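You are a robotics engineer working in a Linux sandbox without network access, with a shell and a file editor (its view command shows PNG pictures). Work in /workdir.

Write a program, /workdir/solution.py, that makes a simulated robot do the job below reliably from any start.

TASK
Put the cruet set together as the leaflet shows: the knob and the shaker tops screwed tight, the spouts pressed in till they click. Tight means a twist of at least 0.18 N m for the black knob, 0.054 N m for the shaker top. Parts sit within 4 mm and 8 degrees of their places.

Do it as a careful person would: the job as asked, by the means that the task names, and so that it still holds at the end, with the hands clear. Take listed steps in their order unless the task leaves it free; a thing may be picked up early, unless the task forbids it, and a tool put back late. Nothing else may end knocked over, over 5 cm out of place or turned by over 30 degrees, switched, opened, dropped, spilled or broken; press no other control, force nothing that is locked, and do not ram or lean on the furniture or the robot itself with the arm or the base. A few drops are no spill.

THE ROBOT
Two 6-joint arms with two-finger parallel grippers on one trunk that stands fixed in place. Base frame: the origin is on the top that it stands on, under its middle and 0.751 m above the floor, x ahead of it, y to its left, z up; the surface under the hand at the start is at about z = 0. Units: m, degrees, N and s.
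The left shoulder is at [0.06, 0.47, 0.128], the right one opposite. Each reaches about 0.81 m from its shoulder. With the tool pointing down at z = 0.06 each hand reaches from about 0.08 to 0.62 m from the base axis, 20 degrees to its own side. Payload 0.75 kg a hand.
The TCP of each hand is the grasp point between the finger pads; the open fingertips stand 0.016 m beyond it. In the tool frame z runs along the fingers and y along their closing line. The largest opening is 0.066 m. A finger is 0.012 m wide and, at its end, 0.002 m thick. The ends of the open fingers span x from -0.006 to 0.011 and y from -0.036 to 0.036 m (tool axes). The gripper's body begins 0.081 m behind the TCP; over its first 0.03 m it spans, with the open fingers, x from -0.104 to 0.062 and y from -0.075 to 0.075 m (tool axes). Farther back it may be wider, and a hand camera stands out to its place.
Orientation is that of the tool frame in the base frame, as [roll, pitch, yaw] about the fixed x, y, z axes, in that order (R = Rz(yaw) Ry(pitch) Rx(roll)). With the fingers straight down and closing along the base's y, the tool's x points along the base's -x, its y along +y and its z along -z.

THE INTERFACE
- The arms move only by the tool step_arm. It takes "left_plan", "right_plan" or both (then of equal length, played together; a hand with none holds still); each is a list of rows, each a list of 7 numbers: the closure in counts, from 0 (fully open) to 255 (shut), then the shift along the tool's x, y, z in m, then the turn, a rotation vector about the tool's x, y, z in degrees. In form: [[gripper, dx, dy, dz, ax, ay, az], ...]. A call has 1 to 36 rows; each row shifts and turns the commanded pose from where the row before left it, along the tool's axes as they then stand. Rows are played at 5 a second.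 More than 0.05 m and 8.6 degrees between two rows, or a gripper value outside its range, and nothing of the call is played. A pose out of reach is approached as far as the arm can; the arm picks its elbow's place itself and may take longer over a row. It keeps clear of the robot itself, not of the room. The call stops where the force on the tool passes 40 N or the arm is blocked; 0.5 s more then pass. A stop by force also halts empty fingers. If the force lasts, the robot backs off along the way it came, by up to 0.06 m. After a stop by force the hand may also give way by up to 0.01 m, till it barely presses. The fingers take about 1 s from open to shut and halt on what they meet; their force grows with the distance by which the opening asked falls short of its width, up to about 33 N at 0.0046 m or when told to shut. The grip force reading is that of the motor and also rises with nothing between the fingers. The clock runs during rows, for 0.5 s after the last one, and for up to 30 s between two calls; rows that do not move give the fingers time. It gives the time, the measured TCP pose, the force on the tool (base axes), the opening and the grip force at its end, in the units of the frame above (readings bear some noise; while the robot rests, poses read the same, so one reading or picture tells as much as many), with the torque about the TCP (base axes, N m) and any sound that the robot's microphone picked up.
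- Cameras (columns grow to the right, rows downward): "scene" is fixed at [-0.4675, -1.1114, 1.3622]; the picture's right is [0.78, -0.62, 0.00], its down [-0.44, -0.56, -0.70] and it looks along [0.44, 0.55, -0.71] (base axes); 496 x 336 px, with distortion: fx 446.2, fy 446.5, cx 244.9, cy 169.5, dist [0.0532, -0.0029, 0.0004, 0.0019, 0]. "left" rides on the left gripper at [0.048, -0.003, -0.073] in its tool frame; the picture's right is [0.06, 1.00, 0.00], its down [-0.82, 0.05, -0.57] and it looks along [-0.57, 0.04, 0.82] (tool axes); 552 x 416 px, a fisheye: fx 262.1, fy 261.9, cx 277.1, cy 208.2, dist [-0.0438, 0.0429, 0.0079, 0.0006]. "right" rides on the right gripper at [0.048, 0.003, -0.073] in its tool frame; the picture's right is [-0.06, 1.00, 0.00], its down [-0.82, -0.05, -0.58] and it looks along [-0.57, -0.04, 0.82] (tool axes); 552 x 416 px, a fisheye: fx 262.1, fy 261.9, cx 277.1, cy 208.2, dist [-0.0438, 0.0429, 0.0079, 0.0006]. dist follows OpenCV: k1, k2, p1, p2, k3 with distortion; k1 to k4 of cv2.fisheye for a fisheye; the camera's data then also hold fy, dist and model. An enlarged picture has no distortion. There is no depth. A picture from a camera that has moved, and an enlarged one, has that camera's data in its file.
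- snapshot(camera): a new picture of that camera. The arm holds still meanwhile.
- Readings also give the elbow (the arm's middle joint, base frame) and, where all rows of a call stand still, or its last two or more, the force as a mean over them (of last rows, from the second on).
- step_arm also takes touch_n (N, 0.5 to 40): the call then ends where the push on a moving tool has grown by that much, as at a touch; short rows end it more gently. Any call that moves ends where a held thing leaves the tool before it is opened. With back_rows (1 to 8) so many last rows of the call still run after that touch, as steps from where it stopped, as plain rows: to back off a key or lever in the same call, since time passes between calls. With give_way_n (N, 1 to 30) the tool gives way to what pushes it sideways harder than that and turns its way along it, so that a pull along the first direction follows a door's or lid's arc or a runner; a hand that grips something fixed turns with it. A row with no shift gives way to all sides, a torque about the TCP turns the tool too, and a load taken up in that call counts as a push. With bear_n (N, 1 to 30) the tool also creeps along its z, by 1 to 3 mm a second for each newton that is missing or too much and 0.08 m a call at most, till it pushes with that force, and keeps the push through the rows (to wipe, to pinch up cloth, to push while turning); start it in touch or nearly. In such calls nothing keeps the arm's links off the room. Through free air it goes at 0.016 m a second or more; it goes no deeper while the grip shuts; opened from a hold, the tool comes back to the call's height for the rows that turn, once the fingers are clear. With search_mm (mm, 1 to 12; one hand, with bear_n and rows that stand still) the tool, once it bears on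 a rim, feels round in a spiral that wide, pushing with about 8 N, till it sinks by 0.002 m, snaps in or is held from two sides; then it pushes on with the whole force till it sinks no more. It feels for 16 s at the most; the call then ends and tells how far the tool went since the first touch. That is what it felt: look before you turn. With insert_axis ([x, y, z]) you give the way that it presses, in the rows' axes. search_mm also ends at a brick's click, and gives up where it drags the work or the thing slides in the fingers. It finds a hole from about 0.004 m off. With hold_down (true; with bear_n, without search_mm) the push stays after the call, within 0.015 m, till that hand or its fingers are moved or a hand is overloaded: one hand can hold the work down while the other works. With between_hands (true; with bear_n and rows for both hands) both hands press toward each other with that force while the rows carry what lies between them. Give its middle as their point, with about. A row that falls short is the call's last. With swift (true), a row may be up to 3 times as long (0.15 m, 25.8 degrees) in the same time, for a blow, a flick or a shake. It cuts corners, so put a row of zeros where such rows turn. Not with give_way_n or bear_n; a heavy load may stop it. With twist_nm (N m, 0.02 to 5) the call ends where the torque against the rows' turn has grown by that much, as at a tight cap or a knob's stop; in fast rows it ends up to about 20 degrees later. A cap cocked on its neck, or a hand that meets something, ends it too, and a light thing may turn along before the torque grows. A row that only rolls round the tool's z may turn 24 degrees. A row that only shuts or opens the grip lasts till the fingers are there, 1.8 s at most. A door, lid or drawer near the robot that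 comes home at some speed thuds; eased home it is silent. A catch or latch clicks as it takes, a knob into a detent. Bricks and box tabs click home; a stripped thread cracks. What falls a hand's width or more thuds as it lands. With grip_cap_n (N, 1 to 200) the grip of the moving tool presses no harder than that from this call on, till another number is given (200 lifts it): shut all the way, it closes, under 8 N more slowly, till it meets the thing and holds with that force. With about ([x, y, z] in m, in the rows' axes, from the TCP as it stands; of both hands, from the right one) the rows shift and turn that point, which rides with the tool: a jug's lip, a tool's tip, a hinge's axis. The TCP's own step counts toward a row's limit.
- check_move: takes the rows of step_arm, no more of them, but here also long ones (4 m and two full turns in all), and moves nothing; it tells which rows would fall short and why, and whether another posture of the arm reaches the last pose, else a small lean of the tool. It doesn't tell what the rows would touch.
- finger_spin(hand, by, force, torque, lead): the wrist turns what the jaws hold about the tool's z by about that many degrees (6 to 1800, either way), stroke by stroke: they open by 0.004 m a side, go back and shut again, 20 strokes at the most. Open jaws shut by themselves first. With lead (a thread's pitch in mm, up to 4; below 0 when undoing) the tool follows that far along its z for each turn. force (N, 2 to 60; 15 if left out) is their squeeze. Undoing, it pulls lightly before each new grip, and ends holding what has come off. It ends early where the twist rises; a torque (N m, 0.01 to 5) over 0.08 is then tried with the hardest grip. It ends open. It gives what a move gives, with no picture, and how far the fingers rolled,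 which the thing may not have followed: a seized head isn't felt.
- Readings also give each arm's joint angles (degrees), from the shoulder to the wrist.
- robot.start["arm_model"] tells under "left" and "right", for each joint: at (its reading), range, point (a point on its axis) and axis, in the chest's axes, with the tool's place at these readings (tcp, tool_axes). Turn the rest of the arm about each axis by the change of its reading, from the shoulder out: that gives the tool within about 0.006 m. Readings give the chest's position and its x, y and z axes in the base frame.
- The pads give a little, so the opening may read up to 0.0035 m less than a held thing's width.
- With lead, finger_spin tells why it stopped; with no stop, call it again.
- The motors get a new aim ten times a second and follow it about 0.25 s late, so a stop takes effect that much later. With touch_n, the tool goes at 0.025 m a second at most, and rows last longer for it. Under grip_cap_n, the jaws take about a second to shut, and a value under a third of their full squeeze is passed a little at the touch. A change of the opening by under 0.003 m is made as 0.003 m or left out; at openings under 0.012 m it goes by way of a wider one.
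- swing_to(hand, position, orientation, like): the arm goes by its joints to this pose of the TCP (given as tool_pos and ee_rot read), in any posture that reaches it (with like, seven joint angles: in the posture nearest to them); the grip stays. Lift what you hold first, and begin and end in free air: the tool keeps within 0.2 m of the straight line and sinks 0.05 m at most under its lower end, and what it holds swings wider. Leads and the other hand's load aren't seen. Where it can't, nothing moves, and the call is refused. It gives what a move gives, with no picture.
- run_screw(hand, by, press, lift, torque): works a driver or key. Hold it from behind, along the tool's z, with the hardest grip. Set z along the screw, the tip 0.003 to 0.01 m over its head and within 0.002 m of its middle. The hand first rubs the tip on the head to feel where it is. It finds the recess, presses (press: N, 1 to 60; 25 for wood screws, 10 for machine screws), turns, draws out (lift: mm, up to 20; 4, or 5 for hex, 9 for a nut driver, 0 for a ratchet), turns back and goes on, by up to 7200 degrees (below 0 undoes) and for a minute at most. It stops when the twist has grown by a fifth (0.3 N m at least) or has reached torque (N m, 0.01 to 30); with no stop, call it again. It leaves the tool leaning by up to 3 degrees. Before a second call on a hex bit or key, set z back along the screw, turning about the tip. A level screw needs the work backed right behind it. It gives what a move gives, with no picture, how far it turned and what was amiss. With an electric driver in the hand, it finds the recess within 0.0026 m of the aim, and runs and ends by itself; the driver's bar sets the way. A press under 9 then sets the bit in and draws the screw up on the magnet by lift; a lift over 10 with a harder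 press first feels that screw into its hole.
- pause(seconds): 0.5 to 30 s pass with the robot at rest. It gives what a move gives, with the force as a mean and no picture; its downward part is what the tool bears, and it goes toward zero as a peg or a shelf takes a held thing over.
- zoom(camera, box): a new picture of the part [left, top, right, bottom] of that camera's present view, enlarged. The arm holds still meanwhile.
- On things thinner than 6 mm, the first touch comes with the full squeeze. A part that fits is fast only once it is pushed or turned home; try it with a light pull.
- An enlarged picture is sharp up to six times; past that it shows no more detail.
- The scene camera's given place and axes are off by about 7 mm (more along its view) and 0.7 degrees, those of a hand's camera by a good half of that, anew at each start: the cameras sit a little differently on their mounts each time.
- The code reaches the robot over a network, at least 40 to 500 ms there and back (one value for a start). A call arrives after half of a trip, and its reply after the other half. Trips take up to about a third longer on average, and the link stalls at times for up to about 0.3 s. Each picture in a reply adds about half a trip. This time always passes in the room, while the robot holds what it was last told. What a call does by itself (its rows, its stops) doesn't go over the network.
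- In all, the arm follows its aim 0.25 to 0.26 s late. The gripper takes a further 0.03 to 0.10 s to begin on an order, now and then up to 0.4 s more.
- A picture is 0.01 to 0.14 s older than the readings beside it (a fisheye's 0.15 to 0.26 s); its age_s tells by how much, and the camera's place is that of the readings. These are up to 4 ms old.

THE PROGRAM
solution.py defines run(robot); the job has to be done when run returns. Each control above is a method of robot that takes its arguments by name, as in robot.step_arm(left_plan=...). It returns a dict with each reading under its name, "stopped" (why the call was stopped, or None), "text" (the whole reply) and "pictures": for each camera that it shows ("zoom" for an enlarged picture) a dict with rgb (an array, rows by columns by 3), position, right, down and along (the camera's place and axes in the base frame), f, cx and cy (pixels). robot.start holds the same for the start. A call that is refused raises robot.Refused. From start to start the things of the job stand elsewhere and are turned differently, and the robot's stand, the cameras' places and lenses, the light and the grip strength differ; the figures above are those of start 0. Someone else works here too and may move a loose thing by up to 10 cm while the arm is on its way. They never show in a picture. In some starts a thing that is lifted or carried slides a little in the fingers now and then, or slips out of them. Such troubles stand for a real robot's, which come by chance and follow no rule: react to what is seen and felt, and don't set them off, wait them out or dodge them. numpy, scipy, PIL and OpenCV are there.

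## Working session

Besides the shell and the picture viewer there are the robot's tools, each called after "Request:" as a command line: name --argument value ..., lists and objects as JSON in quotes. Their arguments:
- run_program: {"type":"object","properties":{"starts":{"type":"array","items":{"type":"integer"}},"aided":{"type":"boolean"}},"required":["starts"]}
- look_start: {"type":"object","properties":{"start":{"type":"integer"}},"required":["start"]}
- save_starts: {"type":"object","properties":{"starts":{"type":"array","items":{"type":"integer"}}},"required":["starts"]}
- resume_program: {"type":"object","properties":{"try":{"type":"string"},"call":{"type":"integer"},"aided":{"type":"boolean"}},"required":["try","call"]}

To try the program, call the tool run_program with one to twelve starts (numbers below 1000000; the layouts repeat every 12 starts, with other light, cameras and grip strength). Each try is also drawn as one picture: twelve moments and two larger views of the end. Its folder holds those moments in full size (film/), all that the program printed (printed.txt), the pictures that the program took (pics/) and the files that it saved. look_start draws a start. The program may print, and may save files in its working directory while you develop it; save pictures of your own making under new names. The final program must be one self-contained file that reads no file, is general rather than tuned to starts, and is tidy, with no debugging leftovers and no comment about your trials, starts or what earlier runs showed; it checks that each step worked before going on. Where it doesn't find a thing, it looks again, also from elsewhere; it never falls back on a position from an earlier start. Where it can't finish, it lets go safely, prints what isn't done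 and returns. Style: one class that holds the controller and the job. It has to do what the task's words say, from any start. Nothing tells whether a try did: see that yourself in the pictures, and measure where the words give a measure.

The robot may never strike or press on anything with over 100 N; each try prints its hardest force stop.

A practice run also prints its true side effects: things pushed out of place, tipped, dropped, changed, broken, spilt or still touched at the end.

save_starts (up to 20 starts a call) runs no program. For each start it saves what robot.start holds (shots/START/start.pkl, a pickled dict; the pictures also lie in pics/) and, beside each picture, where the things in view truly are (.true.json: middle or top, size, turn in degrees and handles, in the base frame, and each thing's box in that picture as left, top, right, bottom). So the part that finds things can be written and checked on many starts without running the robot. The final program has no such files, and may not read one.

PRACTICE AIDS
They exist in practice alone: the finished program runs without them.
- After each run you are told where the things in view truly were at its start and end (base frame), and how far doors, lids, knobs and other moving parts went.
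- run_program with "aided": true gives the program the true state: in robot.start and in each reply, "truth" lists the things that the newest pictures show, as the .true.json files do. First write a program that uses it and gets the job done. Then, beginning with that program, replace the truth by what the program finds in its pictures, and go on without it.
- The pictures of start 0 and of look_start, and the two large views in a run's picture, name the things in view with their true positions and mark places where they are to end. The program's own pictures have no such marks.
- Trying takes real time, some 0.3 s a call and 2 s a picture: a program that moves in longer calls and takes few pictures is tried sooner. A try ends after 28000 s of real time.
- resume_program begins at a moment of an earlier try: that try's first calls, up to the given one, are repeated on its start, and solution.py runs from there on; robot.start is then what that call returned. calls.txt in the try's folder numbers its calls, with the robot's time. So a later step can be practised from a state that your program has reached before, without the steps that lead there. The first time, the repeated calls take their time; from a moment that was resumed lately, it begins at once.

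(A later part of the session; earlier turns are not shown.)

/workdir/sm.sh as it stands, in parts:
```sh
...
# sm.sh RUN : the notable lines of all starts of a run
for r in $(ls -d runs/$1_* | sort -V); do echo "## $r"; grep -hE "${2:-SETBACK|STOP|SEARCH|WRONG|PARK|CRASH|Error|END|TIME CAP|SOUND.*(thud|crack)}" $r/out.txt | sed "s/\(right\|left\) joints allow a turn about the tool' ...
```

```bash
cd /workdir && cat src/h_job.py src/z_run.py dev.py
```

```text
    # ------------------------------------------------------------------ the job

    def work_place(self, stand):
        """The roomiest pose near the work place for the stand, and the loose things that are in the way there."""
        poses = [Record(shape=stand.shape, position=WORK_PLACE + np.array([x, y, 0]) * MM, frame=np.eye(3))
                 for x, y in itertools.product(range(-10, 21, 10), range(-30, 31, 6))]
        around = self.scenery(["stand"])[1:]
        best = min(poses, key=lambda pose: max(self.overlap(pose, around), -0.012) + 0.1 * norm(pose.position - WORK_PLACE))
        solids = placed_solids(stand.shape.solids, best.position, best.frame)
        return best, [thing for thing in self.loose_things(stand) if self.overlap(thing, solids) > -0.006]

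    def empty_hands(self, apart_from=None):
        for arm in self.arms:
            if arm.held and arm.held.thing is not apart_from:
                self.park(arm)
                self.withdraw(arm)

    def place_stand(self):
        """Bring the stand to the work place, with its front toward the robot."""
        stand = self.things.get("stand")
        self.empty_hands(stand)
        if not self.holder_of(stand):
            stand = self.locate("stand")
            if self.at_work_place(stand):
                return
        goal, in_the_way = self.work_place(stand)
        if not self.holder_of(stand):
            self.set_aside(in_the_way)
            self.set_aside(self.in_the_way(stand))
        arm = self.fetch(stand, goal, 0.02)
        self.set_down(arm, goal.position, goal.frame)
        if not self.at_work_place(self.locate("stand"), 1.5):
            raise Setback("the stand is not at the work place")

    @staticmethod
    def at_work_place(stand, slack=1):
        return np.all(abs(stand.position - WORK_PLACE) < slack * np.array([0.025, 0.035, 0.01])) and stand.frame[0, 0] > np.cos(slack * 8 * DEG)

    def misfit(self, name, pose):
        """How high a part stands over its seat, or infinity if it is not upright in it."""
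        seat = self.seat_of(name)
        offset = (pose.position - seat.position) @ seat.frame
        upright = angle_between(pose.frame[:, 2], seat.frame[:, 2]) < 8 * DEG and norm(offset[:2]) < 0.004
        return offset[2] if upright else np.inf

    def is_started(self, part):
        """Whether a part is so far in its seat that it would take its carrier along if it were lifted."""
        return part.shape.name in STARTED and STEPS[part.name].carrier in ("stand", *self.fitted) \
            and self.misfit(part.name, part) < STARTED[part.shape.name]

    def seen_height(self, name):
        """Measure from the side how high a part stands over its seat."""
        seat, part, views = self.seat_of(name), self.things[name], []
        camera = max(self.arms, key=lambda arm: norm(self.pose(arm)[0] - seat.position))
        guess = Record(shape=part.shape, position=seat.position, frame=seat.frame)
        top, mouth = seat.position + part.shape.height * UP, seat.position + min(seat.depth, part.shape.height) * UP
        points, solids = np.linspace(mouth + 0.002 * UP, top + 0.002 * UP, 6), self.scenery([name, seat.carrier.name, "stand"])
        for look in range(3):
            if look and not self.go_and_see(camera, points, self.from_a_new_side(views, top, 0.3), solids, 0.2):
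                break
            if self.unblocked(self.preview(camera, self.joints(camera)), points, solids).mean() > 0.8:
                pictures = [self.zoom(camera, (mouth + top) / 2, max(norm(top - mouth) / 2 + 0.015, part.shape.reach, 0.036))]
                views += self.register(pictures, self.things["collar"] if name == "knob" else seat.carrier)
            if views:
                fit = self.refine(guess, views, self.scenery([name]), 1.2 * MM, belief((1, 1, 8), 2), 0.012)
                height = self.misfit(name, fit)
                if fit.support > 0.45 and (height < SEATED or len(views) > 1):
                    return height
        return np.inf

    def fit_part(self, name):
        """Put a part in its place, unless it is there already, and make it fast."""
        part, kind = self.things.get(name), shape_of(name).name
        height, free_turn, tolerance = np.inf, 0.0, SEATED
        self.empty_hands(part)
        self.locate_set()
        seat = self.seat_of(name)
        if not self.holder_of(part):
            part = self.locate(name)
            height = self.misfit(name, part)
            if height == np.inf and self.set_aside(self.in_the_way(part)):
                part = self.locate(name)
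        askew = kind in THREADS and self.setbacks > 2 and height > THREADS[kind].start - 1.5 * MM
        if height > STARTED.get(kind, SEATED) or askew:
            arm = self.fetch(part, seat, seat.depth + HOVER)
            seat = self.line_up(arm, name)
            if kind in THREADS:
                free_turn = THREADS[kind].free_turn - self.start_thread(arm, seat)
            elif kind in STARTED:
                self.feed(arm, seat, STARTED[kind] - 2 * MM, seat.depth - 1.2 * MM)
            else:
                self.feed(arm, seat, 0)
        if kind in THREADS:
            self.screw_tight(part, free_turn)
        elif kind in STARTED and not self.press_in(part, seat) and kind == "spout":
            tolerance = 1.3 * MM
        if arm := self.holder_of(part):
            self.release(arm)
        if self.seen_height(name) > tolerance:
            raise Setback("the %s does not sit in its place" % name)
        seat = self.seat_of(name)
        part.position, part.frame = seat.position, seat.frame
        self.fitted.append(name)

    def back_off(self, arm):
        """Draw an empty hand back along its fingers, if that gains room."""
        position, frame = self.pose(arm)
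        path = self.straight_path(arm, position - 0.05 * frame[:, 2], frame, 0.008)
        gaps = self.clearance(arm, np.vstack([self.joints(arm), path]), self.moving_balls(arm), self.obstacles(arm))
        if gaps[-1] > gaps[0] + MM and gaps.min() > min(gaps[0], 0) - 2 * MM:
            self.follow(arm, path, free=False)

    def recover(self):
        """After a setback: let go of what is not held well, and bring both hands up into free air."""
        self.call("pause", seconds=1)
        for arm in self.arms:
            if arm.closure == 255 and not self.has_load(arm):
                if arm.held:
                    arm.held.thing.position[2] = 0.01
                arm.held = None
                self.set_opening(arm, max(arm.opening + 2 * RELEASE_PLAY, arm.grasp.width))
        if all(arm.held for arm in self.arms):
            self.release(self.arms[0], STANDOFF)
        for arm in sorted(self.arms, key=lambda arm: bool(arm.held)):
            try:
                if arm.held and (arm.held.engaged or self.is_started(arm.held.thing)):
                    self.release(arm)
                elif arm.held:
                    self.lift_out(arm, 0)
                else:
                    self.back_off(arm)
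                self.withdraw(arm)
            except Setback:
                continue

    def persist(self, task, *arguments):
        """Do a step, and try again from what is seen then if it goes wrong."""
        for attempt in range(ATTEMPTS):
            self.setbacks = attempt
            try:
                if attempt:
                    self.recover()
                return task(*arguments)
            except Setback as setback:
                self.report(setback)
        raise Setback("too many setbacks")

    @staticmethod
    def report(setback):
        print("Setback:", setback)

    def clear_hands(self):
        self.recover()
        self.empty_hands()
        for arm in self.arms:
            self.rest(arm)

    def to_do(self):
        return [name for name in STEPS if name not in self.fitted]

    def assemble(self):
        try:
            self.persist(self.survey)
            self.persist(self.place_stand)
            for name in self.to_do():
                self.persist(self.fit_part, name)
        except Setback as setback:
            print("Giving up (%s). Not in place: %s." % (setback, ", ".join(self.to_do())))
        try:
            self.persist(self.clear_hands)
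        except Setback:
            print("The hands could not be brought clear.")


def run(robot):
    CruetAssembler(robot).assemble()


# ---- development harness (not part of the final program)
import re, os, sys, pickle, json, time, traceback, copy
np.set_printoptions(precision=1, suppress=True, linewidth=190)
cv2.setNumThreads(1)
NAMES={'cruet stand':'stand','holed rack':'rack','wooden stem':'stem','white collar':'collar','oil bottle':'oil','vinegar bottle':'vinegar','salt caster':'salt','pepper caster':'pepper','sugar caster':'sugar','mustard pot':'pot','blue liner':'liner','mustard lid':'lid','mustard dipper':'dipper','black knob':'knob','pouring spout':'spout','shaker top':'top'}
def short_text(r): return ' '.join(l for l in r['text'].split('\n') if not re.match(r'(left|right)_|time_s|chest|truth', l))[:300]
class Dev(CruetAssembler):
    def __init__(self, robot):
        self.ncall = 0; self.truth = {}; self.trace = []; self.page = 0; self.out = open('out.txt', 'w'); self.events = []; self.t0 = robot.start['time_s']
        self.note_truth(robot.start); self.resumed = os.path.exists('/workdir/resume.txt') and robot.start['time_s'] > 1
        if self.resumed:
            self.__dict__.update(pickle.load(open(open('/workdir/resume.txt').read().strip(), 'rb'))); self.robot = robot; self.page = 0
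            self.__dict__.pop('views', None); self.__dict__.setdefault('setbacks', 0); self.__dict__.setdefault('unseen', UNSEEN[:0])
            if isinstance(self.fixtures, list): self.fixtures = np.vstack(self.fixtures + [SURROUNDS])
            self.fitted = [n for n in self.fitted if n != 'stand']
            for t in self.things.values(): t.shape = SHAPES[t.shape.name]
            for a in self.arms:
                if a.held: a.held.__dict__.setdefault('engaged', False)
        else:
            super().__init__(robot)
    def note_truth(self, reply):
        seen = {}
        for t in reply.get('truth') or []: seen.setdefault(NAMES.get(t['name'], t['name']), []).append(t)
        for n, L in seen.items():
            old = [u for u in self.truth.get(n, []) if n in ('top', 'spout') and all(norm(np.array(u['centre']) - t['centre']) > .02 for t in L)]
            self.truth[n] = (L + old)[:{'top': 3, 'spout': 2}.get(n, 1) + 2 * (n in ('top', 'spout'))]
    def true_off(self, thing):
        L = self.truth.get(thing.shape.name)
        if not L: return ''
        t = min(L, key=lambda t: norm(middle_of(thing) - t['centre'])); return 'TRUE %s tilt %s' % ((t['centre'] - middle_of(thing)) / MM, t.get('tilt'))
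    def true_seat(self, name):
        if 'stand' not in self.truth or shape_of(name).name not in self.truth: return ''
        s = self.truth['stand'][0]; F = turn_about(2, (s['yaw'] + 90) * DEG); p = np.array(s['centre']) - F @ SHAPES['stand'].middle; n = name
        while n != 'stand': p = p + F @ STEPS[n].place; n = STEPS[n].carrier
        p = p + F @ shape_of(name).middle; t = min(self.truth[shape_of(name).name], key=lambda t: norm(p - t['centre']))
        return '%s %s t%s' % (name, np.round((t['centre'] - p) / MM).astype(int).tolist(), t.get('tilt'))
    def say(self, *a):
        print('[%d %.0fs c%.0f]' % (self.ncall, self.reply['time_s'], time.process_time()), *a, file=self.out, flush=True)
    def call(self, name, **k):
        self.ncall += 1
        if self.reply['time_s'] - self.t0 > globals().get('CAP', 4500): self.say('TIME CAP'); raise KeyboardInterrupt
        r = super().call(name, **k); self.note_truth(r)
        if r.get('heard'): self.say('SOUND', r['heard'])
        if r.get('stopped') or 'out of reach' in r['text']:
            self.say('STOP', name, sys._getframe(3).f_code.co_name, sys._getframe(4).f_code.co_name, r.get('stopped'), '|', short_text(r), *[self.pose(a)[0] / MM for a in self.arms])
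        return r
    def make_view(self, arm, picture):
        v = super().make_view(arm, picture)
        rec = {**vars(v), 'rgb': None, 'arm': arm.name, 'postures': [(a.name, r, o) for a, r, o in v.postures], 'key': (tuple(np.round(picture['position'], 4)), round(picture['cx'], 1)), 'call': self.ncall, 'truth': copy.deepcopy(self.truth)}
        v.call = self.ncall; pickle.dump(rec, open('views.pkl', 'ab')); return v
    def checkpoint(self, tag):
        state = {k: v for k, v in self.__dict__.items() if k not in ('robot', 'out', 'resumed', 'trace', 'events', 't0')}
        state['reply'] = {k: v for k, v in self.reply.items() if k != 'pictures'}
        pickle.dump(state, open('ck_%04d_%s.pkl' % (self.ncall, tag.replace(' ', '')), 'wb')); self.flush_trace()
    def picture(self, view, fit, solids, shift=0, size=240):
        sh = fit.shape; c = middle_of(fit); rad = sh.reach * 1.3 + .008
        if view.dist is None:
            rays = bearings(view, np.array([[276., 276], [276, 0], [0, 276], [276, 552], [552, 276]])) @ view.frame.T; r2 = np.tan(angle_between(rays[1:], rays[0]).mean()) * norm(c - view.centre)
            if r2 < rad: c = view.centre + rays[0] * norm(c - view.centre); rad = r2
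        ax = frame_along(c - view.centre); m = np.linspace(-rad, rad, size); P = c - m[None, :, None] * ax[:, 0] - m[:, None, None] * ax[:, 1]
        im = (255 * (self.sample(view.rgb, project(view, P))[:, :, ::-1] / 255.) ** .7).astype(np.uint8).copy()
        p = self.seen_outline(fit, view, solids)[0] + shift
        l = (p - view.centre) @ ax; uv = -l[:, :2] / l[:, 2:] * norm(c - view.centre) / rad * (size - 1) / 2 + (size - 1) / 2
        for q in uv: cv2.circle(im, tuple(np.round(q * 16).astype(int).tolist()), 14, (255, 0, 255), -1, cv2.LINE_AA, 4)
        return im
    def show(self, fit, views, solids, tag, last=9):
        for v, (sft, _), t in list(zip(views, fit.shifts, fit.tally))[-last:]:
            im = self.picture(v, fit, solids, sft)
            cv2.putText(im, '%d %s %s %s %.2f' % (self.ncall, tag, fit.shape.name, v.arm.name[0], t[0] / (t[1] + 1e-9)), (2, 11), 0, .4, (0, 255, 255), 1)
            os.makedirs('tr', exist_ok=True); cv2.imwrite('tr/%04d_%04d_%s.jpg' % (self.ncall, self.page, tag), im, [1, 88]); self.page += 1
    def flush_trace(self): pass
    def refine(self, thing, views, solids, *a, **k):
        fit = super().refine(thing, views, solids, *a, **k); who = sys._getframe(1).f_code.co_name
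        if who == 'look_again': who = sys._getframe(2).f_code.co_name
        if who in ('fit_near', '<listcomp>'): self.last_fit = (views, solids)
        elif who not in ('<genexpr>', 'find_boards', 'forget_moved'):
            self.show(fit, views, solids, who[:8], 2 if who == 'sight_in' else 9)
            self.say('  ', who, thing.shape.name, 'sup %.2f n %.0f' % (fit.support, fit.tally[:, 1].sum()), 'd', (middle_of(fit) - middle_of(thing)) / MM, 'rot', turn_vector(fit.frame @ thing.frame.T) / DEG, 'sh', norm(np.array([u[0] for u in fit.shifts])) / MM, 'sd', np.sqrt(np.diag(fit.spread))[:3] / MM)
        return fit
    def fit_near(self, shape, centre, *a, **k):
        fit = super().fit_near(shape, centre, *a, **k); who = sys._getframe(1).f_code.co_name
        if fit is not None:
            views, solids = self.__dict__.pop('last_fit')
            if who != 'candidates':
                self.show(fit, views, solids, who[:8])
                self.say('  ', who, shape.name, 'merit %.2f lead %.2f sup %.2f' % (fit.merit, getattr(fit, 'lead', 0), fit.support), 'd', (middle_of(fit) - centre) / MM, 'tilt %.0f' % (angle_between(fit.frame[:, 2], UP) / DEG), self.true_off(fit))
        elif who != 'candidates': self.say('  ', who, shape.name, 'NO VIEWS')
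        return fit
    def take_stock(self, names, *a):
        known = set(self.things); super().take_stock(names, *a)
        self.say('STOCK missing', self.missing(names), ', '.join('%s %.0f' % (n, 100 * t.merit) for n, t in self.things.items() if n not in known))
        for n, t in self.things.items():
            if n not in known and self.truth.get(t.shape.name) and min(norm(middle_of(t) - u['centre']) for u in self.truth[t.shape.name]) > .02 and t.shape.name != 'top': self.say('WRONG', n, middle_of(t) / MM, self.true_off(t))
    def calibrate(self, views):
        marks = super().calibrate(views); self.say('errors', *[a.errors[:6] / DEG for a in self.arms], len(marks))
        if os.path.exists('/workdir/keep_views'): pickle.dump({**{k: v for k, v in self.__dict__.items() if k not in ('robot', 'out', 'reply')}, 'views': views, 'marks': marks}, open('survey.pkl', 'wb'))
        return marks
    def search_for(self, names, arms):
        if self.missing(names): self.say('SEARCH', names)
        super().search_for(names, arms)
    def survey(self):
        if not self.resumed: super().survey(); self.checkpoint('survey')
    def place_stand(self):
        if not self.fitted: self.say('===== stand'); super().place_stand(); self.checkpoint('stand')
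    def fit_part(self, name):
        self.say('=====', name, self.setbacks); super().fit_part(name); self.say('DONE', name, self.true_seat(name)); self.checkpoint(name)
        if name == globals().get('LAST'): raise KeyboardInterrupt
    def persist(self, task, *a):
        def guarded(*a):
            try: return task(*a)
            except Setback: raise
            except Exception as e: self.say('CRASH', traceback.format_exc()[-700:]); raise Setback('crash') from None
        return super().persist(guarded, *a)
    def report(self, setback):
        self.say('SETBACK', setback, '@', '>'.join(f.name for f in traceback.extract_tb(setback.__traceback__)[3:])); self.checkpoint('setback'); super().report(setback)
    def pick(self, thing, g):
        self.say('pick', thing.name, g.arm.name, 'lean', g.lean, 'h %.0f touch %.0f merit %.2f' % (g.height / MM, g.touch / MM, g.merit), 'at', thing.position / MM, 'z', (thing.frame @ g.frame)[:, 2] * 10)
        super().pick(thing, g); self.say('  width %.1f force %.1f' % (g.arm.opening / MM, self.reply[g.arm.name + '_finger_force']))
    def lower(self, arm, seat, height, step):
        r = super().lower(arm, seat, height, step); t = arm.held.thing
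        self.say('  lower to %.1f short %.1f' % (height / MM, r / MM), 'off', (t.position - seat.position)[:2] / MM, 'F', self.reply[arm.name + '_ft_force']); return r
    def circle(self, arm, seat, height, radius):
        r = super().circle(arm, seat, height, radius); t = arm.held.thing
        self.say('  circle %.1f at %.1f short %.1f' % (radius / MM, height / MM, r / MM), 'off', (t.position - seat.position)[:2] / MM, 'F', self.reply[arm.name + '_ft_force']); return r
    def steer(self, arm, position, frame, *a, **k):
        n = self.ncall; super().steer(arm, position, frame, *a, **k); self.say('  steer', self.ncall - n, (self.pose(arm)[0] - position) / MM)
    def swing(self, stroke, angle, push=0.0):
        r = super().swing(stroke, angle, push)
        if push: self.events.append(int(round(r * 100)))
        elif stroke.arm.held: self.say('  stroke %.0f' % (angle / DEG), self.events, 'off', (stroke.arm.held.thing.position - stroke.axis) / MM); self.events = []
        return r
    def plan_strokes(self, part):
        g = super().plan_strokes(part); self.say('  strokes', g.arm.name, 'lean', g.lean, 'h %.0f touch %.0f stroke %.0f' % (g.height / MM, g.touch / MM, g.stroke / DEG)); return g
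    def plan_handover(self, thing, first, seconds):
        p = super().plan_handover(thing, first, seconds)
        self.say('  handover', first.arm.name, first.lean, 'h %.0f' % (first.height / MM), '->', p and (p.grasp.lean, round(p.grasp.height / MM), forward(first.arm, p.posture)[0] / MM)); return p
    def seen_height(self, name):
        r = super().seen_height(name); self.say('  seen height %.1f' % (r / MM)); return r
    def press_in(self, part, seat):
        z = part.position[2]; n = self.ncall; r = super().press_in(part, seat); self.say('  pressed', r, 'sank %.1f' % ((z - part.position[2]) / MM), 'to %.1f' % ((part.position - seat.position)[2] / MM), self.ncall - n); return r
    def park(self, arm):
        self.say('PARK', arm.held.thing.name); super().park(arm)
    def film(self, arm, centre, radius, tag=''):
        v = self.zoom(arm, centre, radius); cv2.imwrite('film_%04d_%s.jpg' % (self.ncall, tag), v.rgb[:, :, ::-1]); return v
def harness(body):
    def run(robot):
        d = Dev(robot)
        try: body(d)
        except KeyboardInterrupt: pass
        except Exception: d.say('CRASH', traceback.format_exc()[-900:])
        d.say('END fitted', len(d.fitted), '; '.join(s for s in map(d.true_seat, d.fitted) if re.search(r'[3-9]\d*[],]|\d\d|t[4-9]', s[s.find('['):]))); d.checkpoint('end')
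    return run
```

```bash
cd /workdir && cat src/a_x_shapes.py
```

```text
def ring(radius, height, spacing, at=(0, 0)):
    """Points, tangents and outward directions round a level circle (mm)."""
    count = max(int(2 * np.pi * radius / spacing), 10)
    outward = heading(np.arange(count) * 2 * np.pi / count)
    return np.r_[at, height] + radius * outward, np.cross(UP, outward), outward


def edge_rows(points, tangents, face, other_face, crease, concave=False):
    """Edge samples: point, tangent, both faces' normals, weight as a crease, and concavity."""
    columns = [np.broadcast_to(part, points.shape) for part in (points * MM, tangents, face, other_face)]
    return np.hstack(columns + [np.tile([crease, concave], (len(points), 1))])


def box_edges(low, high, spacing, inward=False, standing=True):
    """The top and bottom edges of a box (mm), or those of a recess."""
    corners = np.array([low[:2], (high[0], low[1]), high[:2], (low[0], high[1])], float)
    rows = []
    for start, end in zip(corners, np.roll(corners, -1, 0)):
        count = max(int(norm(end - start) / spacing), 1)
        line = start + (np.arange(count)[:, None] + 0.5) / count * (end - start)
        tangent = unit(np.r_[end - start, 0])
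        side = np.cross(tangent, UP) * (-1 if inward else 1)
        rows.append(edge_rows(np.c_[line, np.full(count, high[2])], tangent, side, UP, 0.7))
        rows.append(edge_rows(np.c_[line, np.full(count, low[2])], tangent, side, UP if standing else -UP, 0.7, standing))
    return np.vstack(rows)


def hole_edges(radius, bottom, top, spacing, at):
    """Both rims of a hole in a plate that is seen from above."""
    points, tangents, outward = ring(radius, top, spacing, at)
    return np.vstack([edge_rows(points, tangents, -outward, UP, 0.7),
                      edge_rows(points - (top - bottom) * UP, tangents, -outward, UP, 0.7, True)])


def turned_surface(profile, spacing, colours=()):
    """Edge, limb and skin samples of a profile (radius, height) turned about z."""
    profile = np.array(profile, float)
    sides = np.diff(profile, axis=0)
    normals = unit(sides[:, ::-1] * [1, -1])
    edges, limbs, skin = [], [np.zeros((0, 4))], []
    for (radius, height), before, after in zip(profile[1:], normals, normals[1:]):
        points, tangents, outward = ring(radius, height, spacing)
        faces = [normal[0] * outward + normal[1] * UP for normal in (before, after)]
        concave = before[0] * after[1] < before[1] * after[0]
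        edges.append(edge_rows(points, tangents, *faces, 0.7 * (before @ after < 0.6), concave))
    for start, side, normal in zip(profile, sides, normals):
        count = int(norm(side) / spacing + 0.5)
        if normal[0] > 0.05 and count:
            along = start + (np.arange(count)[:, None] + 0.5) / count * side
            limbs.append(np.c_[along * MM, np.tile(normal, (count, 1))])
        count = int(norm(side) / (2 * spacing)) + 1
        for radius, height in start + (np.arange(count)[:, None] + 0.5) / count * side:
            for tint, (_, low, high) in enumerate(colours):
                if normal[0] > -0.5 and low <= height <= high:
                    points, _, outward = ring(radius, height, 2 * spacing)
                    area = 2 * np.pi * radius * norm(side) / count / len(points) * MM ** 2
                    skin.append(np.c_[points * MM, normal[0] * outward + normal[1] * UP,
                                      np.tile([area, tint], (len(points), 1))])
    return np.vstack(edges), np.vstack(limbs), np.vstack(skin or [np.zeros((0, 8))])


def finish_shape(shape):
    """Add what follows from a shape's solids: its middle, reach and a filling of balls."""
    shape.solids = np.array(shape.solids)
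    extent = shape.solids[:, 12:15] + shape.solids[:, 15:].max(1)[:, None] * [1, 1, 0]
    low, high = (shape.solids[:, :3] - extent).min(0), (shape.solids[:, :3] + extent).max(0)
    shape.middle, shape.height = (low + high) / 2, high[2]
    shape.reach = norm(shape.edges[:, :3] - shape.middle).max()
    balls = []
    for solid in shape.solids:
        centre, half, radius = solid[:3], solid[12:15], solid[15:].max()
        if radius:
            size = min(radius * 0.5, half[2])
            for height in np.linspace(size - half[2], half[2] - size, int(half[2] / max(size, 0.006) * 1.2) + 1):
                girth = np.interp(height, [-half[2], half[2]], solid[15:])
                around = heading(np.arange(8) * np.pi / 4) * (girth - size) if radius > 0.005 else np.zeros((1, 3))
                balls += [np.r_[centre + point + height * UP, size if radius > 0.005 else radius] for point in around]
        else:
            size = half.min()
            grid = [np.linspace(size - h, h - size, int((h - size) / 0.011) + 1) for h in half]
            balls += [np.r_[centre + point, size] for point in itertools.product(*grid)]
    shape.balls = np.array(balls)
    shape.hull = shape.edges[:, :3] if shape.turned else np.array(list(itertools.product(*zip(low, high))))
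    return shape


def turned_shape(name, colours, profile, solids, spacing, mass, **traits):
    """A turned part; colours is one tint, or a list of bands (tint, from height, to height)."""
    colours = [(colours, 0, 200)] if isinstance(colours, str) else colours
    edges, limbs, skin = turned_surface(profile, spacing, colours)
    return finish_shape(Record(name=name, tints=[band[0] for band in colours], edges=edges, limbs=limbs, skin=skin, turned=True,
                               profile=np.array(profile) * MM, solids=[cone(*row) for row in solids],
                               spacing=spacing * MM, mass=mass, **traits))


def flat_shape(name, tint, edges, solids, spacing, mass, skin, post=None):
    """A part with straight edges, and perhaps a turned post on its z axis."""
    limbs = np.zeros((0, 4))
    if post:
        rings, limbs, _ = turned_surface(post, 2.5)
        edges = edges + [rings]
    skin = np.array([(x * MM, y * MM, z * MM, 0, 0, 1, (3 * spacing * MM) ** 2, 0) for x, y, z in skin])
    return finish_shape(Record(name=name, tints=(tint,), edges=np.vstack(edges), limbs=limbs, skin=skin,
                               turned=False, solids=solids, spacing=spacing * MM, mass=mass))


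def bottle_shape(name, tint):
    return turned_shape(name, [(tint, 0, 35), (tint, 58, 108)], [(0, 0), (20, 0), (22, 2), (22, 73), (21.3, 76.5), (12.2, 93.2), (12.2, 107),
                                        (11.2, 108), (8.4, 108), (8.4, 100)],
                        [(0, 75, 22), (75, 93, 22, 12.2), (93, 108, 12.2)], 3.5, 0.1)


def caster_shape(name, tint):
    return turned_shape(name, [(tint, 0, 36), (tint, 54, 68)], [(0, 0), (16, 0), (18, 2), (18, 56), (17.3, 57.6), (15.5, 58.3), (13.4, 58.3),
                                        (13.4, 68), (0, 68)], [(0, 58, 18), (58, 68, 13.4)], 3.0, 0.06)


def tube_shape(name, tint, radius, height, spacing):
    return turned_shape(name, tint, [(4.6, 3), (4.6, 0), (radius, 0), (radius, height), (4.6, height), (4.6, height - 3)],
                        [(0, height, radius)], spacing, 0.02)


# The stand and the rack have their origin under the rod, x toward the back and y to the left.
TRAY_FLOOR = 0.014
RACK_PLATE = 0.032
RACK_HOLES = {"oil": (22, 70, 22.8), "vinegar": (22, -70, 22.8), "salt": (-50, 78, 18.8), "pepper": (-50, 26, 18.8),
              "sugar": (-50, -26, 18.8), "pot": (-50, -78, 18.8)}
SHAPES = {shape.name: shape for shape in (
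    flat_shape("stand", "wood",
               [box_edges((-87, -120, 0), (63, 120, 20), 6), box_edges((-80, -113, 14), (56, 113, 20), 6, True)],
               [box((-87, -120, 0), (63, 120, 14)), box((-87, -120, 14), (-80, 120, 20)), box((56, -120, 14), (63, 120, 20)),
                box((-87, -120, 14), (63, -113, 20)), box((-87, 113, 14), (63, 120, 20)), cone(14, 182, 4)], 6, 0.35,
               itertools.product(range(-66, 50, 18), range(-99, 100, 18), [14]),
               post=[(4, 14), (4, 167), (3.8, 168), (3.8, 180.5), (2.7, 182), (0, 182)]),
    flat_shape("rack", "steel",
               [box_edges((-79, -112, 28), (55, 112, 32), 5, standing=False)]
               + [hole_edges(radius, 28, 32, 4, (x, y)) for x, y, radius in RACK_HOLES.values()],
               [box((-79, -112, 28), (55, 112, 32)), cone(32, 52, 12)]
               + [cone(0, 28, 4, at=(x, y)) for x in (-73, 49) for y in (-106, 106)], 5, 0.2,
               itertools.product((-74, -20, -8), range(-100, 101, 20), [32]),
               post=[(20, 32), (12, 32), (12, 52), (4.7, 52), (4.7, 48)]),
    flat_shape("plain board", "board", [box_edges((-134, -134, 0), (134, 134, 10), 9)],
               [box((-134, -134, 0), (134, 134, 10))], 9, 0, itertools.product(range(-121, 122, 27), range(-121, 122, 27), [10])),
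    flat_shape("holder board", "board",
               [box_edges((-135, -114, 0), (135, 114, 10), 9), box_edges((-114, -100, 10), (-76, 100, 28), 9)],
               [box((-135, -114, 0), (135, 114, 10)), box((-114, -100, 10), (-104, 100, 28)), box((-86, -100, 10), (-76, 100, 28)),
                box((-114, -100, 10), (-76, -9, 28)), box((-114, 9, 10), (-76, 61, 28)), box((-114, 79, 10), (-76, 100, 28)),
                box((-102, -77, 28), (-99, -63, 54)), box((-91, -77, 28), (-88, -63, 54)),
                box((-99, -77, 28), (-91, -74, 54)), box((-99, -66, 28), (-91, -63, 54))],
               9, 0, itertools.product(range(-121, 122, 27), range(-100, 101, 25), [10])),
    tube_shape("stem", "wood", 11, 95, 3.0),
    tube_shape("collar", "white", 16, 10, 2.2),
    turned_shape("knob", "black", [(4, 4), (4, 0), (12, 0), (12, 10.3), (17, 14.3), (17, 29), (15.5, 32.5), (12, 34), (0, 34)],
                 [(0, 12, 12), (12, 30, 17), (30, 34, 17, 13)], 2.5, 0.03),
    bottle_shape("oil", "green"),
    bottle_shape("vinegar", "red"),
    turned_shape("spout", [("cork", 0, 11.9), ("metal", 12, 48)],
                 [(0, 0), (6.6, 0), (8.1, 3), (8.1, 12), (12.5, 12), (12.5, 22.5), (12, 23), (4.5, 23), (2.7, 48), (0, 48)],
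                 [(0, 12, 8.1), (12, 23, 12.5), (23, 48, 4.5, 2.7)], 2.0, 0.015),
    caster_shape("salt", "white"),
    caster_shape("pepper", "black"),
    caster_shape("sugar", "teal"),
    turned_shape("top", [("metal", 12, 19)], [(0, 12), (14, 12), (14, 0), (17, 0), (17, 12.6), (15.9, 14.8), (13.9, 15.7), (8.5, 17.8), (0, 18.4)],
                 [(0, 14, 17), (14, 18, 16, 8)], 2.2, 0.015),
    turned_shape("pot", "yellow", [(0, 0), (17, 0), (18, 1), (18, 46), (14.5, 46), (14.5, 36)], [(0, 46, 18)], 2.8, 0.04),
    turned_shape("liner", "blue", [(0, 0), (13, 0), (14, 1), (14, 54), (11, 54), (11, 44)], [(0, 54, 14)], 2.8, 0.02),
    turned_shape("lid", "yellow", [(4.2, 4), (4.2, 0), (9.1, 0), (10.1, 1.8), (10.1, 7), (16, 7), (16, 14.2), (15.4, 15.4),
                                      (14.1, 16), (4.2, 16), (4.2, 12)], [(0, 7, 10.1), (7, 16, 16)], 2.2, 0.01),
    turned_shape("dipper", [("scarlet", 26, 44)], [(0, 0), (2, 0), (3.5, 3), (3.5, 26), (7.5, 26), (7.5, 40.8), (6.5, 43), (4.3, 44), (0, 44)],
                 [(0, 26, 3.5), (26, 44, 7.5)], 1.8, 0.005),
)}


def outline(shape, eyes):
    """Edge samples of a shape as seen from eyes in its own frame: points, tangents, weights."""
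    edges, eyes = shape.edges, eyes[:, None]
    sight = eyes - edges[:, :3]
    front, other = dot(sight, edges[:, 6:9]) > 0, dot(sight, edges[:, 9:12]) > 0
    weights = np.where(front & other, edges[:, 12], (front != other) * (1 - edges[:, 13]))
    points = [np.broadcast_to(edges[:, :3], sight.shape)]
    tangents, weights = [np.broadcast_to(edges[:, 3:6], sight.shape)], [weights]
    radius, height, outward, upward = shape.limbs.T
    cos = (radius - upward / outward * (eyes[..., 2] - height)) / (norm(eyes[..., :2]) + 1e-9)
    for sign in (-1, 1):
        radial = heading(np.arctan2(eyes[..., 1], eyes[..., 0]) + sign * np.arccos(np.clip(cos, -1, 1)))
        points.append(radial * radius[:, None] + height[:, None] * UP)
        tangents.append(outward[:, None] * UP - upward[:, None] * radial)
        weights.append((abs(cos) < 1) * np.sqrt(1 - dot(unit(eyes - points[-1]), tangents[-1]) ** 2))
    points, tangents, weights = (np.concatenate(part, 1) for part in (points, tangents, weights))
    shown = np.nonzero(weights)
    weights[shown] *= ~hidden_by(shape.solids[shape.solids[:, 15] > 0], eyes[shown[0], 0], points[shown])
    return points, tangents, weights


def ball_grid(radius, step):
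    marks = np.arange(-int(radius / step), int(radius / step) + 1) * step
    points = np.stack(np.meshgrid(marks, marks, marks, indexing="ij"), -1).reshape(-1, 3)
    return points[norm(points) <= radius]


def attitudes(tilts, step):
    """Frames whose z has one of the given tilts from upright, all round in even steps (degrees)."""
    axes = []
    for tilt in np.array(tilts) * DEG:
        count = max(int(360 * np.sin(tilt) / step + 0.5), 1)
        axes += list(heading(np.arange(count) * 2 * np.pi / count) * np.sin(tilt) + np.cos(tilt) * UP)
    return frame_along(np.array(axes))


TINT_BAND = 6 * MM
# Log brightness, log red/green and log blue/green against the scene's light parts: means, then spreads.
TINTS = {name: np.float32(row).reshape(2, 3) for name, row in {
    "white": (0.25, -0.07, 0.08, 0.22, 0.06, 0.08), "black": (-1.1, 0.04, 0.0, 0.3, 0.07, 0.1),
    "steel": (-0.07, 0.02, 0.02, 0.25, 0.06, 0.07), "metal": (-0.3, 0.02, 0.01, 0.42, 0.08, 0.1),
    "cork": (-0.35, 0.14, -0.28, 0.3, 0.06, 0.1), "wood": (-0.69, 0.29, -0.26, 0.18, 0.06, 0.1),
    "green": (-0.5, -0.14, -0.65, 0.35, 0.08, 0.22), "red": (-0.9, 0.7, 0.0, 0.35, 0.2, 0.12),
    "scarlet": (-0.6, 0.92, -0.2, 0.3, 0.2, 0.12), "teal": (-0.3, -0.53, 0.02, 0.35, 0.18, 0.1),
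    "yellow": (-0.25, 0.12, -0.88, 0.4, 0.08, 0.22), "blue": (-0.67, -0.2, 0.69, 0.35, 0.16, 0.22),
    "board": (-0.12, 0.07, -0.17, 0.28, 0.05, 0.09), "table": (-1.28, 0.33, -0.18, 0.27, 0.13, 0.13)}.items()}
BOARDS = ("plain board", "holder board")
LARGE_THINGS = ("stand", "rack")
SMALL_THINGS = ("stem", "collar", "knob", "oil", "vinegar", "spout 1", "spout 2", "salt", "pepper", "sugar",
                "top 1", "top 2", "top 3", "pot", "liner", "lid", "dipper")
LEAFLET_LEAN, LEAFLET_WIDTH = 30 * DEG, 420


def shape_of(name):
    return SHAPES[name.rstrip(" 123")]


LOOSE_ATTITUDES = attitudes((0, 20, 68, 90, 112, 160, 180), 16)
GRID_STEP = 0.005
FOOTPRINT = np.stack(np.meshgrid(range(-16, 17), range(-16, 17), [0], indexing="ij"), -1)[:, :, 0] * GRID_STEP
GRID_LEVELS = np.array([0.012, 0.021, 0.032, 0.042, 0.056])
SURE, DOUBTFUL = 0.45, 0.12
TOLD_BY_OUTLINE = {"stand": 0.58, "rack": 0.62, "set": 0.58, "stem": 0.72}
SOCKET_FLOOR = 0.028


def middle_of(thing):
    return thing.position + thing.frame @ thing.shape.middle


def belief(shifts, turns, axes=np.eye(3)):
    """Information matrix of a pose that is known to so many mm and degrees along the given axes."""
    both = np.kron(np.eye(2), axes)
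    return both @ np.diag(np.r_[np.ones(3) * shifts * MM, np.ones(3) * turns * DEG] ** -2) @ both.T


def scatter(size):
    """Covariance of a place that is known to so many mm."""
    return np.eye(3) * (size * MM) ** 2


def slack_of(view):
    """How far a picture's camera may be from where it is believed to be."""
    return np.sqrt(np.linalg.eigvalsh(view.slack)[-1])


LOOSE = belief(15, 25)
LEVEL = belief((30, 30, 2), (0.12, 0.12, 17))

# Where the pads may take each shape: from height, to height, radius (mm).
BOTTLE_BANDS, CASTER_BANDS = [(35, 73, 22), (94, 107, 12.2)], [(25, 56, 18)]
GRIP_BANDS = {"stand": [(150, 180, 4)], "rack": [(33, 52, 12)], "stem": [(35, 95, 11)], "collar": [(0, 10, 16)],
              "knob": [(14, 29, 17)], "oil": BOTTLE_BANDS, "vinegar": BOTTLE_BANDS, "spout": [(25, 44, 3.9), (12, 23, 12.5), (2, 12, 8.1)],
              "salt": CASTER_BANDS, "pepper": CASTER_BANDS, "sugar": CASTER_BANDS, "top": [(0, 13, 17)],
              "pot": [(15, 46, 18)], "liner": [(20, 54, 14)], "lid": [(7, 15, 16)], "dipper": [(26, 42, 7.5)]}

# The leaflet's steps: the part, what carries it, its place on that and how deep it goes in (mm).
STEPS = {name: Record(name=name, carrier=carrier, place=np.array(place) * MM, depth=depth * MM) for name, carrier, place, depth in (
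    ("rack", "stand", (0, 0, 14), 140), ("stem", "stand", (0, 0, 66), 116), ("collar", "stand", (0, 0, 161), 21),
    ("knob", "stand", (0, 0, 171), 11), ("oil", "rack", (22, 70, 0), 32), ("vinegar", "rack", (22, -70, 0), 32),
    ("spout 1", "oil", (0, 0, 96), 12), ("spout 2", "vinegar", (0, 0, 96), 12), ("salt", "rack", (-50, 78, 0), 32),
    ("pepper", "rack", (-50, 26, 0), 32), ("sugar", "rack", (-50, -26, 0), 32), ("top 1", "salt", (0, 0, 58), 10),
    ("top 2", "pepper", (0, 0, 58), 10), ("top 3", "sugar", (0, 0, 58), 10), ("pot", "rack", (-50, -78, 0), 32),
    ("liner", "pot", (0, 0, 4), 42), ("lid", "liner", (0, 0, 47), 7), ("dipper", "lid", (0, 0, -10), 26))}
HOVER = 0.007
PICK_PLAY, RELEASE_PLAY = 0.006, 0.004
# Room for taking a thing, from ample to tight: the fingers' play round it, and what they keep from other things.
AMPLE, NARROW, TIGHT = (PICK_PLAY, 1.5 * MM), (0.004, 0.3 * MM), (0.0025, -MM)


def grasp_options(shape):
    """Ways to hold a shape across its axis: the tool's lean, its pose for yaw 0, the width, and the length of pad in touch."""
    options = []
    for low, high, radius in GRIP_BANDS[shape.name]:
        line = np.arange(low + 0.5, high)
        heights = np.arange(high + 2, low, -max(2.5, (high - low) / 5))
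        for lean, height, depth in itertools.product(range(-135, 136, 15), heights, (11, 5)):
            frame = tool_frame(0.0, lean * DEG)
            position = (height * UP - frame @ [PAD_CENTRE / MM * (lean != 0), 0, depth]) * MM
            x, _, z = ((line[:, None] * UP - position / MM) @ frame).T
            touch = ((z < 16) & (z > -4) & (abs(x - 3.5) < 5 + 0.25 * (16 - z))).sum()
            balls = hand_balls((2 * radius + 2) * MM)
            gap = distance_to(shape.solids, position + balls[:, :3] @ frame.T, 0.05) - balls[:, 3]
            inside = (shape.hull - position) @ frame
            if touch >= 6 and gap.min() > -0.5 * MM and gap[2 * len(FINGER_BALLS):].min() > 0.006:
                options.append(Record(lean=lean, position=position, frame=frame, width=2 * radius * MM, touch=touch * MM,
                                      play=PICK_PLAY, height=height * MM, retreat=min(FINGERTIP - inside[:, 2].min(), 0.045) + 0.008))
    return options


def spun(grasp, yaw):
    """A grasp turned round the thing's axis."""
    spin = turn_about(2, yaw)
    return Record(**{**vars(grasp), "position": spin @ grasp.position, "frame": spin @ grasp.frame})


def swept_balls(grasp, play):
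    """Balls, in the thing's frame, of a hand that shuts on it or opens and backs away."""
    balls = np.vstack([hand_balls(grasp.width)] + [hand_balls(grasp.width + 2 * play) - [0, 0, back, 0] for back in (0, 0.015, 0.04)])
    balls[:, :3] = grasp.position + balls[:, :3] @ grasp.frame.T
    return balls


# A thread: how high the part sits before it takes, how far it surely turns freely and how far in all, the push and the
# twist (with a margin for the wrist's friction) for tightening, over how many readings that is averaged, and the tool's leans.
THREADS = {"knob": Record(start=0.007, free_turn=1500 * DEG, full_turn=2200 * DEG, push=12, twist=0.29, readings=1, leans=(0,)),
           "top": Record(start=0.0065, free_turn=640 * DEG, full_turn=800 * DEG, push=18, twist=0.1, readings=4,
                         leans=(-30, -15, 15, 30))}
CLOCKWISE = -np.arange(72) * 5 * DEG
# Radius of each circle with which a caught part is rubbed in, and how much deeper the hand aims meanwhile.
RUBS = np.array([(1.0, 4.5), (1.6, 4.5), (2.2, 4.5), (2.8, 4.5), (3.4, 5.5), (1.8, 8), (4.0, 5.5), (2.6, 8)]) * MM
LIGHT_PUSH = 3
STANDOFF = 0.03
GRIP_FORCE, HARD_GRIP = 22, 200
# Where the stand is put for the work: both hands reach all of it there.
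WORK_PLACE = np.array([0.265, 0.005, 0.0])
ATTEMPTS = 6
# Heights over its seat up to which a part counts as home, and as started if it has to be screwed or pressed home.
SEATED = 0.003
STARTED = {"knob": 0.0095, "top": 0.0095, "spout": 0.0095, "liner": 0.038, "lid": 0.0045, "dipper": 0.02}
```

```bash
cd /workdir && for s in 22 23 24 25; do echo "#### $s"; awk '/===== rack 0/{p=1} p{print} /SETBACK/{if(p){n++; if(n>=1) exit}}' runs/044_start$s/out.txt | sed "s/\(right\|left\) joints allow a turn about the tool's z of: \[[^]]*\]//g" | grep -vE "inspect" | cut -c1-260; done
```

```text
#### 22
[106 310s c85] ===== rack 0
[114 331s c88] pick rack left lean -45 h 39 touch 19 merit 2.71 at [380.8 294.9   9.5] z [-3.5 -6.2 -7.1]
[117 342s c89]    reach_for rack sup 0.58 n 345 d [-0.1  0.2  0.9] rot [-0.4  0.1  0.3] sh [0.1] sd [0.4 0.4 0.4]
[118 344s c89]   steer 1 [-0.4  0.1  0.8]
[119 347s c89]   steer 1 [-1.  -0.1  1.4]
[122 350s c91]    check_grip rack sup 0.64 n 281 d [-0.4 -0.3 -0.1] rot [0.3 0.1 0.4] sh [0.1] sd [0.3 0.4 0.4]
[122 350s c91]    check_grip rack sup 0.64 n 281 d [-0.4 -0.3 -0.2] rot [0.3 0.1 0.4] sh [0.1] sd [0.3 0.4 0.4]
[122 350s c91]    check_grip rack sup 0.45 n 286 d [2.2 4.7 8.1] rot [-1.9  1.9  0.1] sh [0.1] sd [0.3 0.4 0.4]
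[122 350s c91]    check_grip rack sup 0.60 n 285 d [-0.3 -0.2 -9. ] rot [-2.3  1.4  0.4] sh [0.1] sd [0.3 0.4 0.4]
[122 350s c91]   width 23.0 force 27.9
[124 364s c91] STOP step_arm drive carry stopped in row 6 (left hand): the held thing left the tool; the commanded pose is now the measured one |  stopped in row 6 (left hand): the held thing left the tool; the commanded pose is now the measured one [277.1  35
[124 364s c91] SETBACK the left arm was stopped: stopped in row 6 (left hand): the held thing left the tool; the commanded pose is now the measured one @ fit_part>line_up>carry>drive>follow
#### 23
[160 451s c122] ===== rack 0
[168 474s c126] pick rack left lean -45 h 39 touch 19 merit 2.71 at [394.5 291.1   9.2] z [-1.8 -6.8 -7.1]
[171 480s c126]    reach_for rack sup 0.59 n 344 d [-0.4 -0.3  1.3] rot [-0.4 -0.2  0.1] sh [0.2] sd [0.4 0.4 0.4]
[172 482s c126]   steer 1 [-0.2 -0.3  0.4]
[174 486s c126]   steer 2 [0.3 0.3 0.5]
[177 489s c128]    check_grip rack sup 0.61 n 283 d [-0.5  0.1 -0.3] rot [ 0.2 -0.   0. ] sh [0.2] sd [0.3 0.4 0.4]
[177 489s c128]    check_grip rack sup 0.61 n 283 d [-0.5  0.1 -0.3] rot [ 0.2 -0.   0. ] sh [0.2] sd [0.3 0.4 0.4]
[177 489s c128]    check_grip rack sup 0.24 n 285 d [-0.   2.7  6.4] rot [-0.6  1.3 -0.4] sh [0.2] sd [0.3 0.4 0.4]
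[177 489s c128]    check_grip rack sup 0.53 n 284 d [-0.3  0.4 -8.6] rot [-2.3  0.6 -0.1] sh [0.2] sd [0.3 0.4 0.4]
[177 489s c128]   width 23.5 force 22.9
[180 503s c130]    check_grip rack sup 0.22 n 287 d [-0.7 -2.9  1. ] rot [-0.5  0.2  0.1] sh [0.2] sd [0.3 0.4 0.4]
[180 503s c130]    check_grip rack sup 0.25 n 259 d [-1.  -2.7  2.4] rot [ 0.4 -0.1  0.4] sh [0.1] sd [0.3 0.4 0.4]
[180 503s c130]    check_grip rack sup 0.21 n 291 d [-0.5 -3.5  3.4] rot [0.7 0.3 0.7] sh [0.2] sd [0.3 0.4 0.5]
[180 503s c130]    check_grip rack sup 0.22 n 310 d [0.2 0.1 1.4] rot [0.6 0.3 0.8] sh [0.1] sd [0.3 0.4 0.4]
[182 510s c131] STOP step_arm drive travel stopped in row 6 (left hand): the held thing left the tool; the commanded pose is now the measured one |  stopped in row 6 (left hand): the held thing left the tool; the commanded pose is now the measured one [259.2  
[182 510s c131] SETBACK the right arm was stopped: stopped in row 6 (left hand): the held thing left the tool; the commanded pose is now the measured one @ fit_part>line_up>sight_in>go_and_see>travel>drive>follow
#### 24
[133 300s c81] ===== rack 0
[141 317s c84] pick rack left lean -45 h 39 touch 19 merit 2.71 at [385.4 290.6   8.8] z [-3.5 -6.1 -7.1]
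[144 322s c84]    reach_for rack sup 0.63 n 355 d [-0.7 -0.5  0.6] rot [-0.2  0.1  0.2] sh [0.1] sd [0.4 0.4 0.4]
[145 324s c84]   steer 1 [ 0.9 -0.2 -0.8]
[147 327s c84]   steer 2 [-0.  -0.1  0.7]
[150 330s c86]    check_grip rack sup 0.67 n 273 d [-0.6 -0.1  0.2] rot [ 0.2 -0.1  0.1] sh [0.1] sd [0.3 0.4 0.4]
[150 330s c86]    check_grip rack sup 0.66 n 273 d [-0.6 -0.1  0.2] rot [ 0.2 -0.1  0.1] sh [0.1] sd [0.3 0.4 0.4]
[150 330s c86]    check_grip rack sup 0.16 n 283 d [-0.2  0.7  4.2] rot [-0.9  1.2 -0.4] sh [0.2] sd [0.4 0.4 0.6]
[150 330s c86]    check_grip rack sup 0.66 n 273 d [-0.5 -0.2 -8.8] rot [-2.4  1.4  0. ] sh [0.1] sd [0.3 0.4 0.4]
[150 330s c86]   width 23.0 force 24.7
[152 340s c86] STOP step_arm drive carry stopped in row 1 (left hand): the held thing left the tool; the commanded pose is now the measured one |  stopped in row 1 (left hand): the held thing left the tool; the commanded pose is now the measured one [281.9  42
[152 340s c86] SETBACK the left arm was stopped: stopped in row 1 (left hand): the held thing left the tool; the commanded pose is now the measured one @ fit_part>line_up>carry>drive>follow
#### 25
[115 285s c94] ===== rack 0
[123 307s c98] pick rack left lean -45 h 39 touch 19 merit 2.71 at [389.1 292.6   9.2] z [-3.5 -6.1 -7.1]
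[126 314s c98]    reach_for rack sup 0.65 n 352 d [0.2 0.2 1.3] rot [-0.1  0.2  0.1] sh [0.2] sd [0.4 0.4 0.4]
[128 317s c98]   steer 2 [ 0.5 -0.  -0.3]
[129 319s c98]   steer 1 [0.4 0.7 2.1]
[132 322s c100]    check_grip rack sup 0.64 n 275 d [-0.1 -0.1 -0.3] rot [0. 0. 0.] sh [0.] sd [0.3 0.4 0.4]
[132 322s c100]    check_grip rack sup 0.64 n 275 d [-0.1 -0.1 -0.3] rot [0. 0. 0.] sh [0.] sd [0.3 0.4 0.4]
[132 322s c100]    check_grip rack sup 0.30 n 283 d [0.8 2.7 4.8] rot [-2.5  2.6 -0. ] sh [0.2] sd [0.4 0.4 0.5]
[132 322s c100]    check_grip rack sup 0.64 n 275 d [-0.1 -0.1 -9.3] rot [-2.6  1.5  0. ] sh [0.] sd [0.3 0.4 0.4]
[132 322s c100]   width 23.0 force 33.5
[133 332s c100] STOP step_arm drive carry stopped in row 36 (left hand): the held thing left the tool; the commanded pose is now the measured one |  stopped in row 36 (left hand): the held thing left the tool; the commanded pose is now the measured one [283.3 
[133 332s c100] SETBACK the left arm was stopped: stopped in row 36 (left hand): the held thing left the tool; the commanded pose is now the measured one @ fit_part>line_up>carry>drive>follow
```

```bash
cd /workdir && grep -hE "held thing left|slipped" runs/0{3,4}*/out.txt /dev/null | wc -l; for r in $(ls -d runs/0{3,4}* | sort -V); do n=$(grep -cE "left the tool|slipped" $r/out.txt 2>/dev/null); [ "$n" != "0" ] && [ -n "$n" ] && { echo "## $r"; grep -hE "SETBACK.*(left the tool|slipped|lost|dropped)" $r/out.txt | cut -c1-200; }; done
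```

```text
16
## runs/042_start13
[193 517s c121] SETBACK the left arm was stopped: stopped in row 36 (left hand): the held thing left the tool; the commanded pose is now the measured one @ fit_part>line_up>carry>drive>follow
[251 682s c152] SETBACK the left arm was stopped: stopped in row 5 (left hand): the held thing left the tool; the commanded pose is now the measured one @ fit_part>fetch>pick>pick>lift_out>move_straig
[708 1733s c217] SETBACK the right arm was stopped: stopped in row 5 (right hand): the held thing left the tool; the commanded pose is now the measured one @ fit_part>fetch>pick>pick>lift_out>move_str
## runs/042_start15
[214 587s c145] SETBACK the left arm was stopped: stopped in row 36 (left hand): the held thing left the tool; the commanded pose is now the measured one @ fit_part>line_up>carry>drive>follow
## runs/044_start22
[124 364s c91] SETBACK the left arm was stopped: stopped in row 6 (left hand): the held thing left the tool; the commanded pose is now the measured one @ fit_part>line_up>carry>drive>follow
## runs/044_start23
[182 510s c131] SETBACK the right arm was stopped: stopped in row 6 (left hand): the held thing left the tool; the commanded pose is now the measured one @ fit_part>line_up>sight_in>go_and_see>travel>
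## runs/044_start24
[152 340s c86] SETBACK the left arm was stopped: stopped in row 1 (left hand): the held thing left the tool; the commanded pose is now the measured one @ fit_part>line_up>carry>drive>follow
## runs/044_start25
[133 332s c100] SETBACK the left arm was stopped: stopped in row 36 (left hand): the held thing left the tool; the commanded pose is now the measured one @ fit_part>line_up>carry>drive>follow
```

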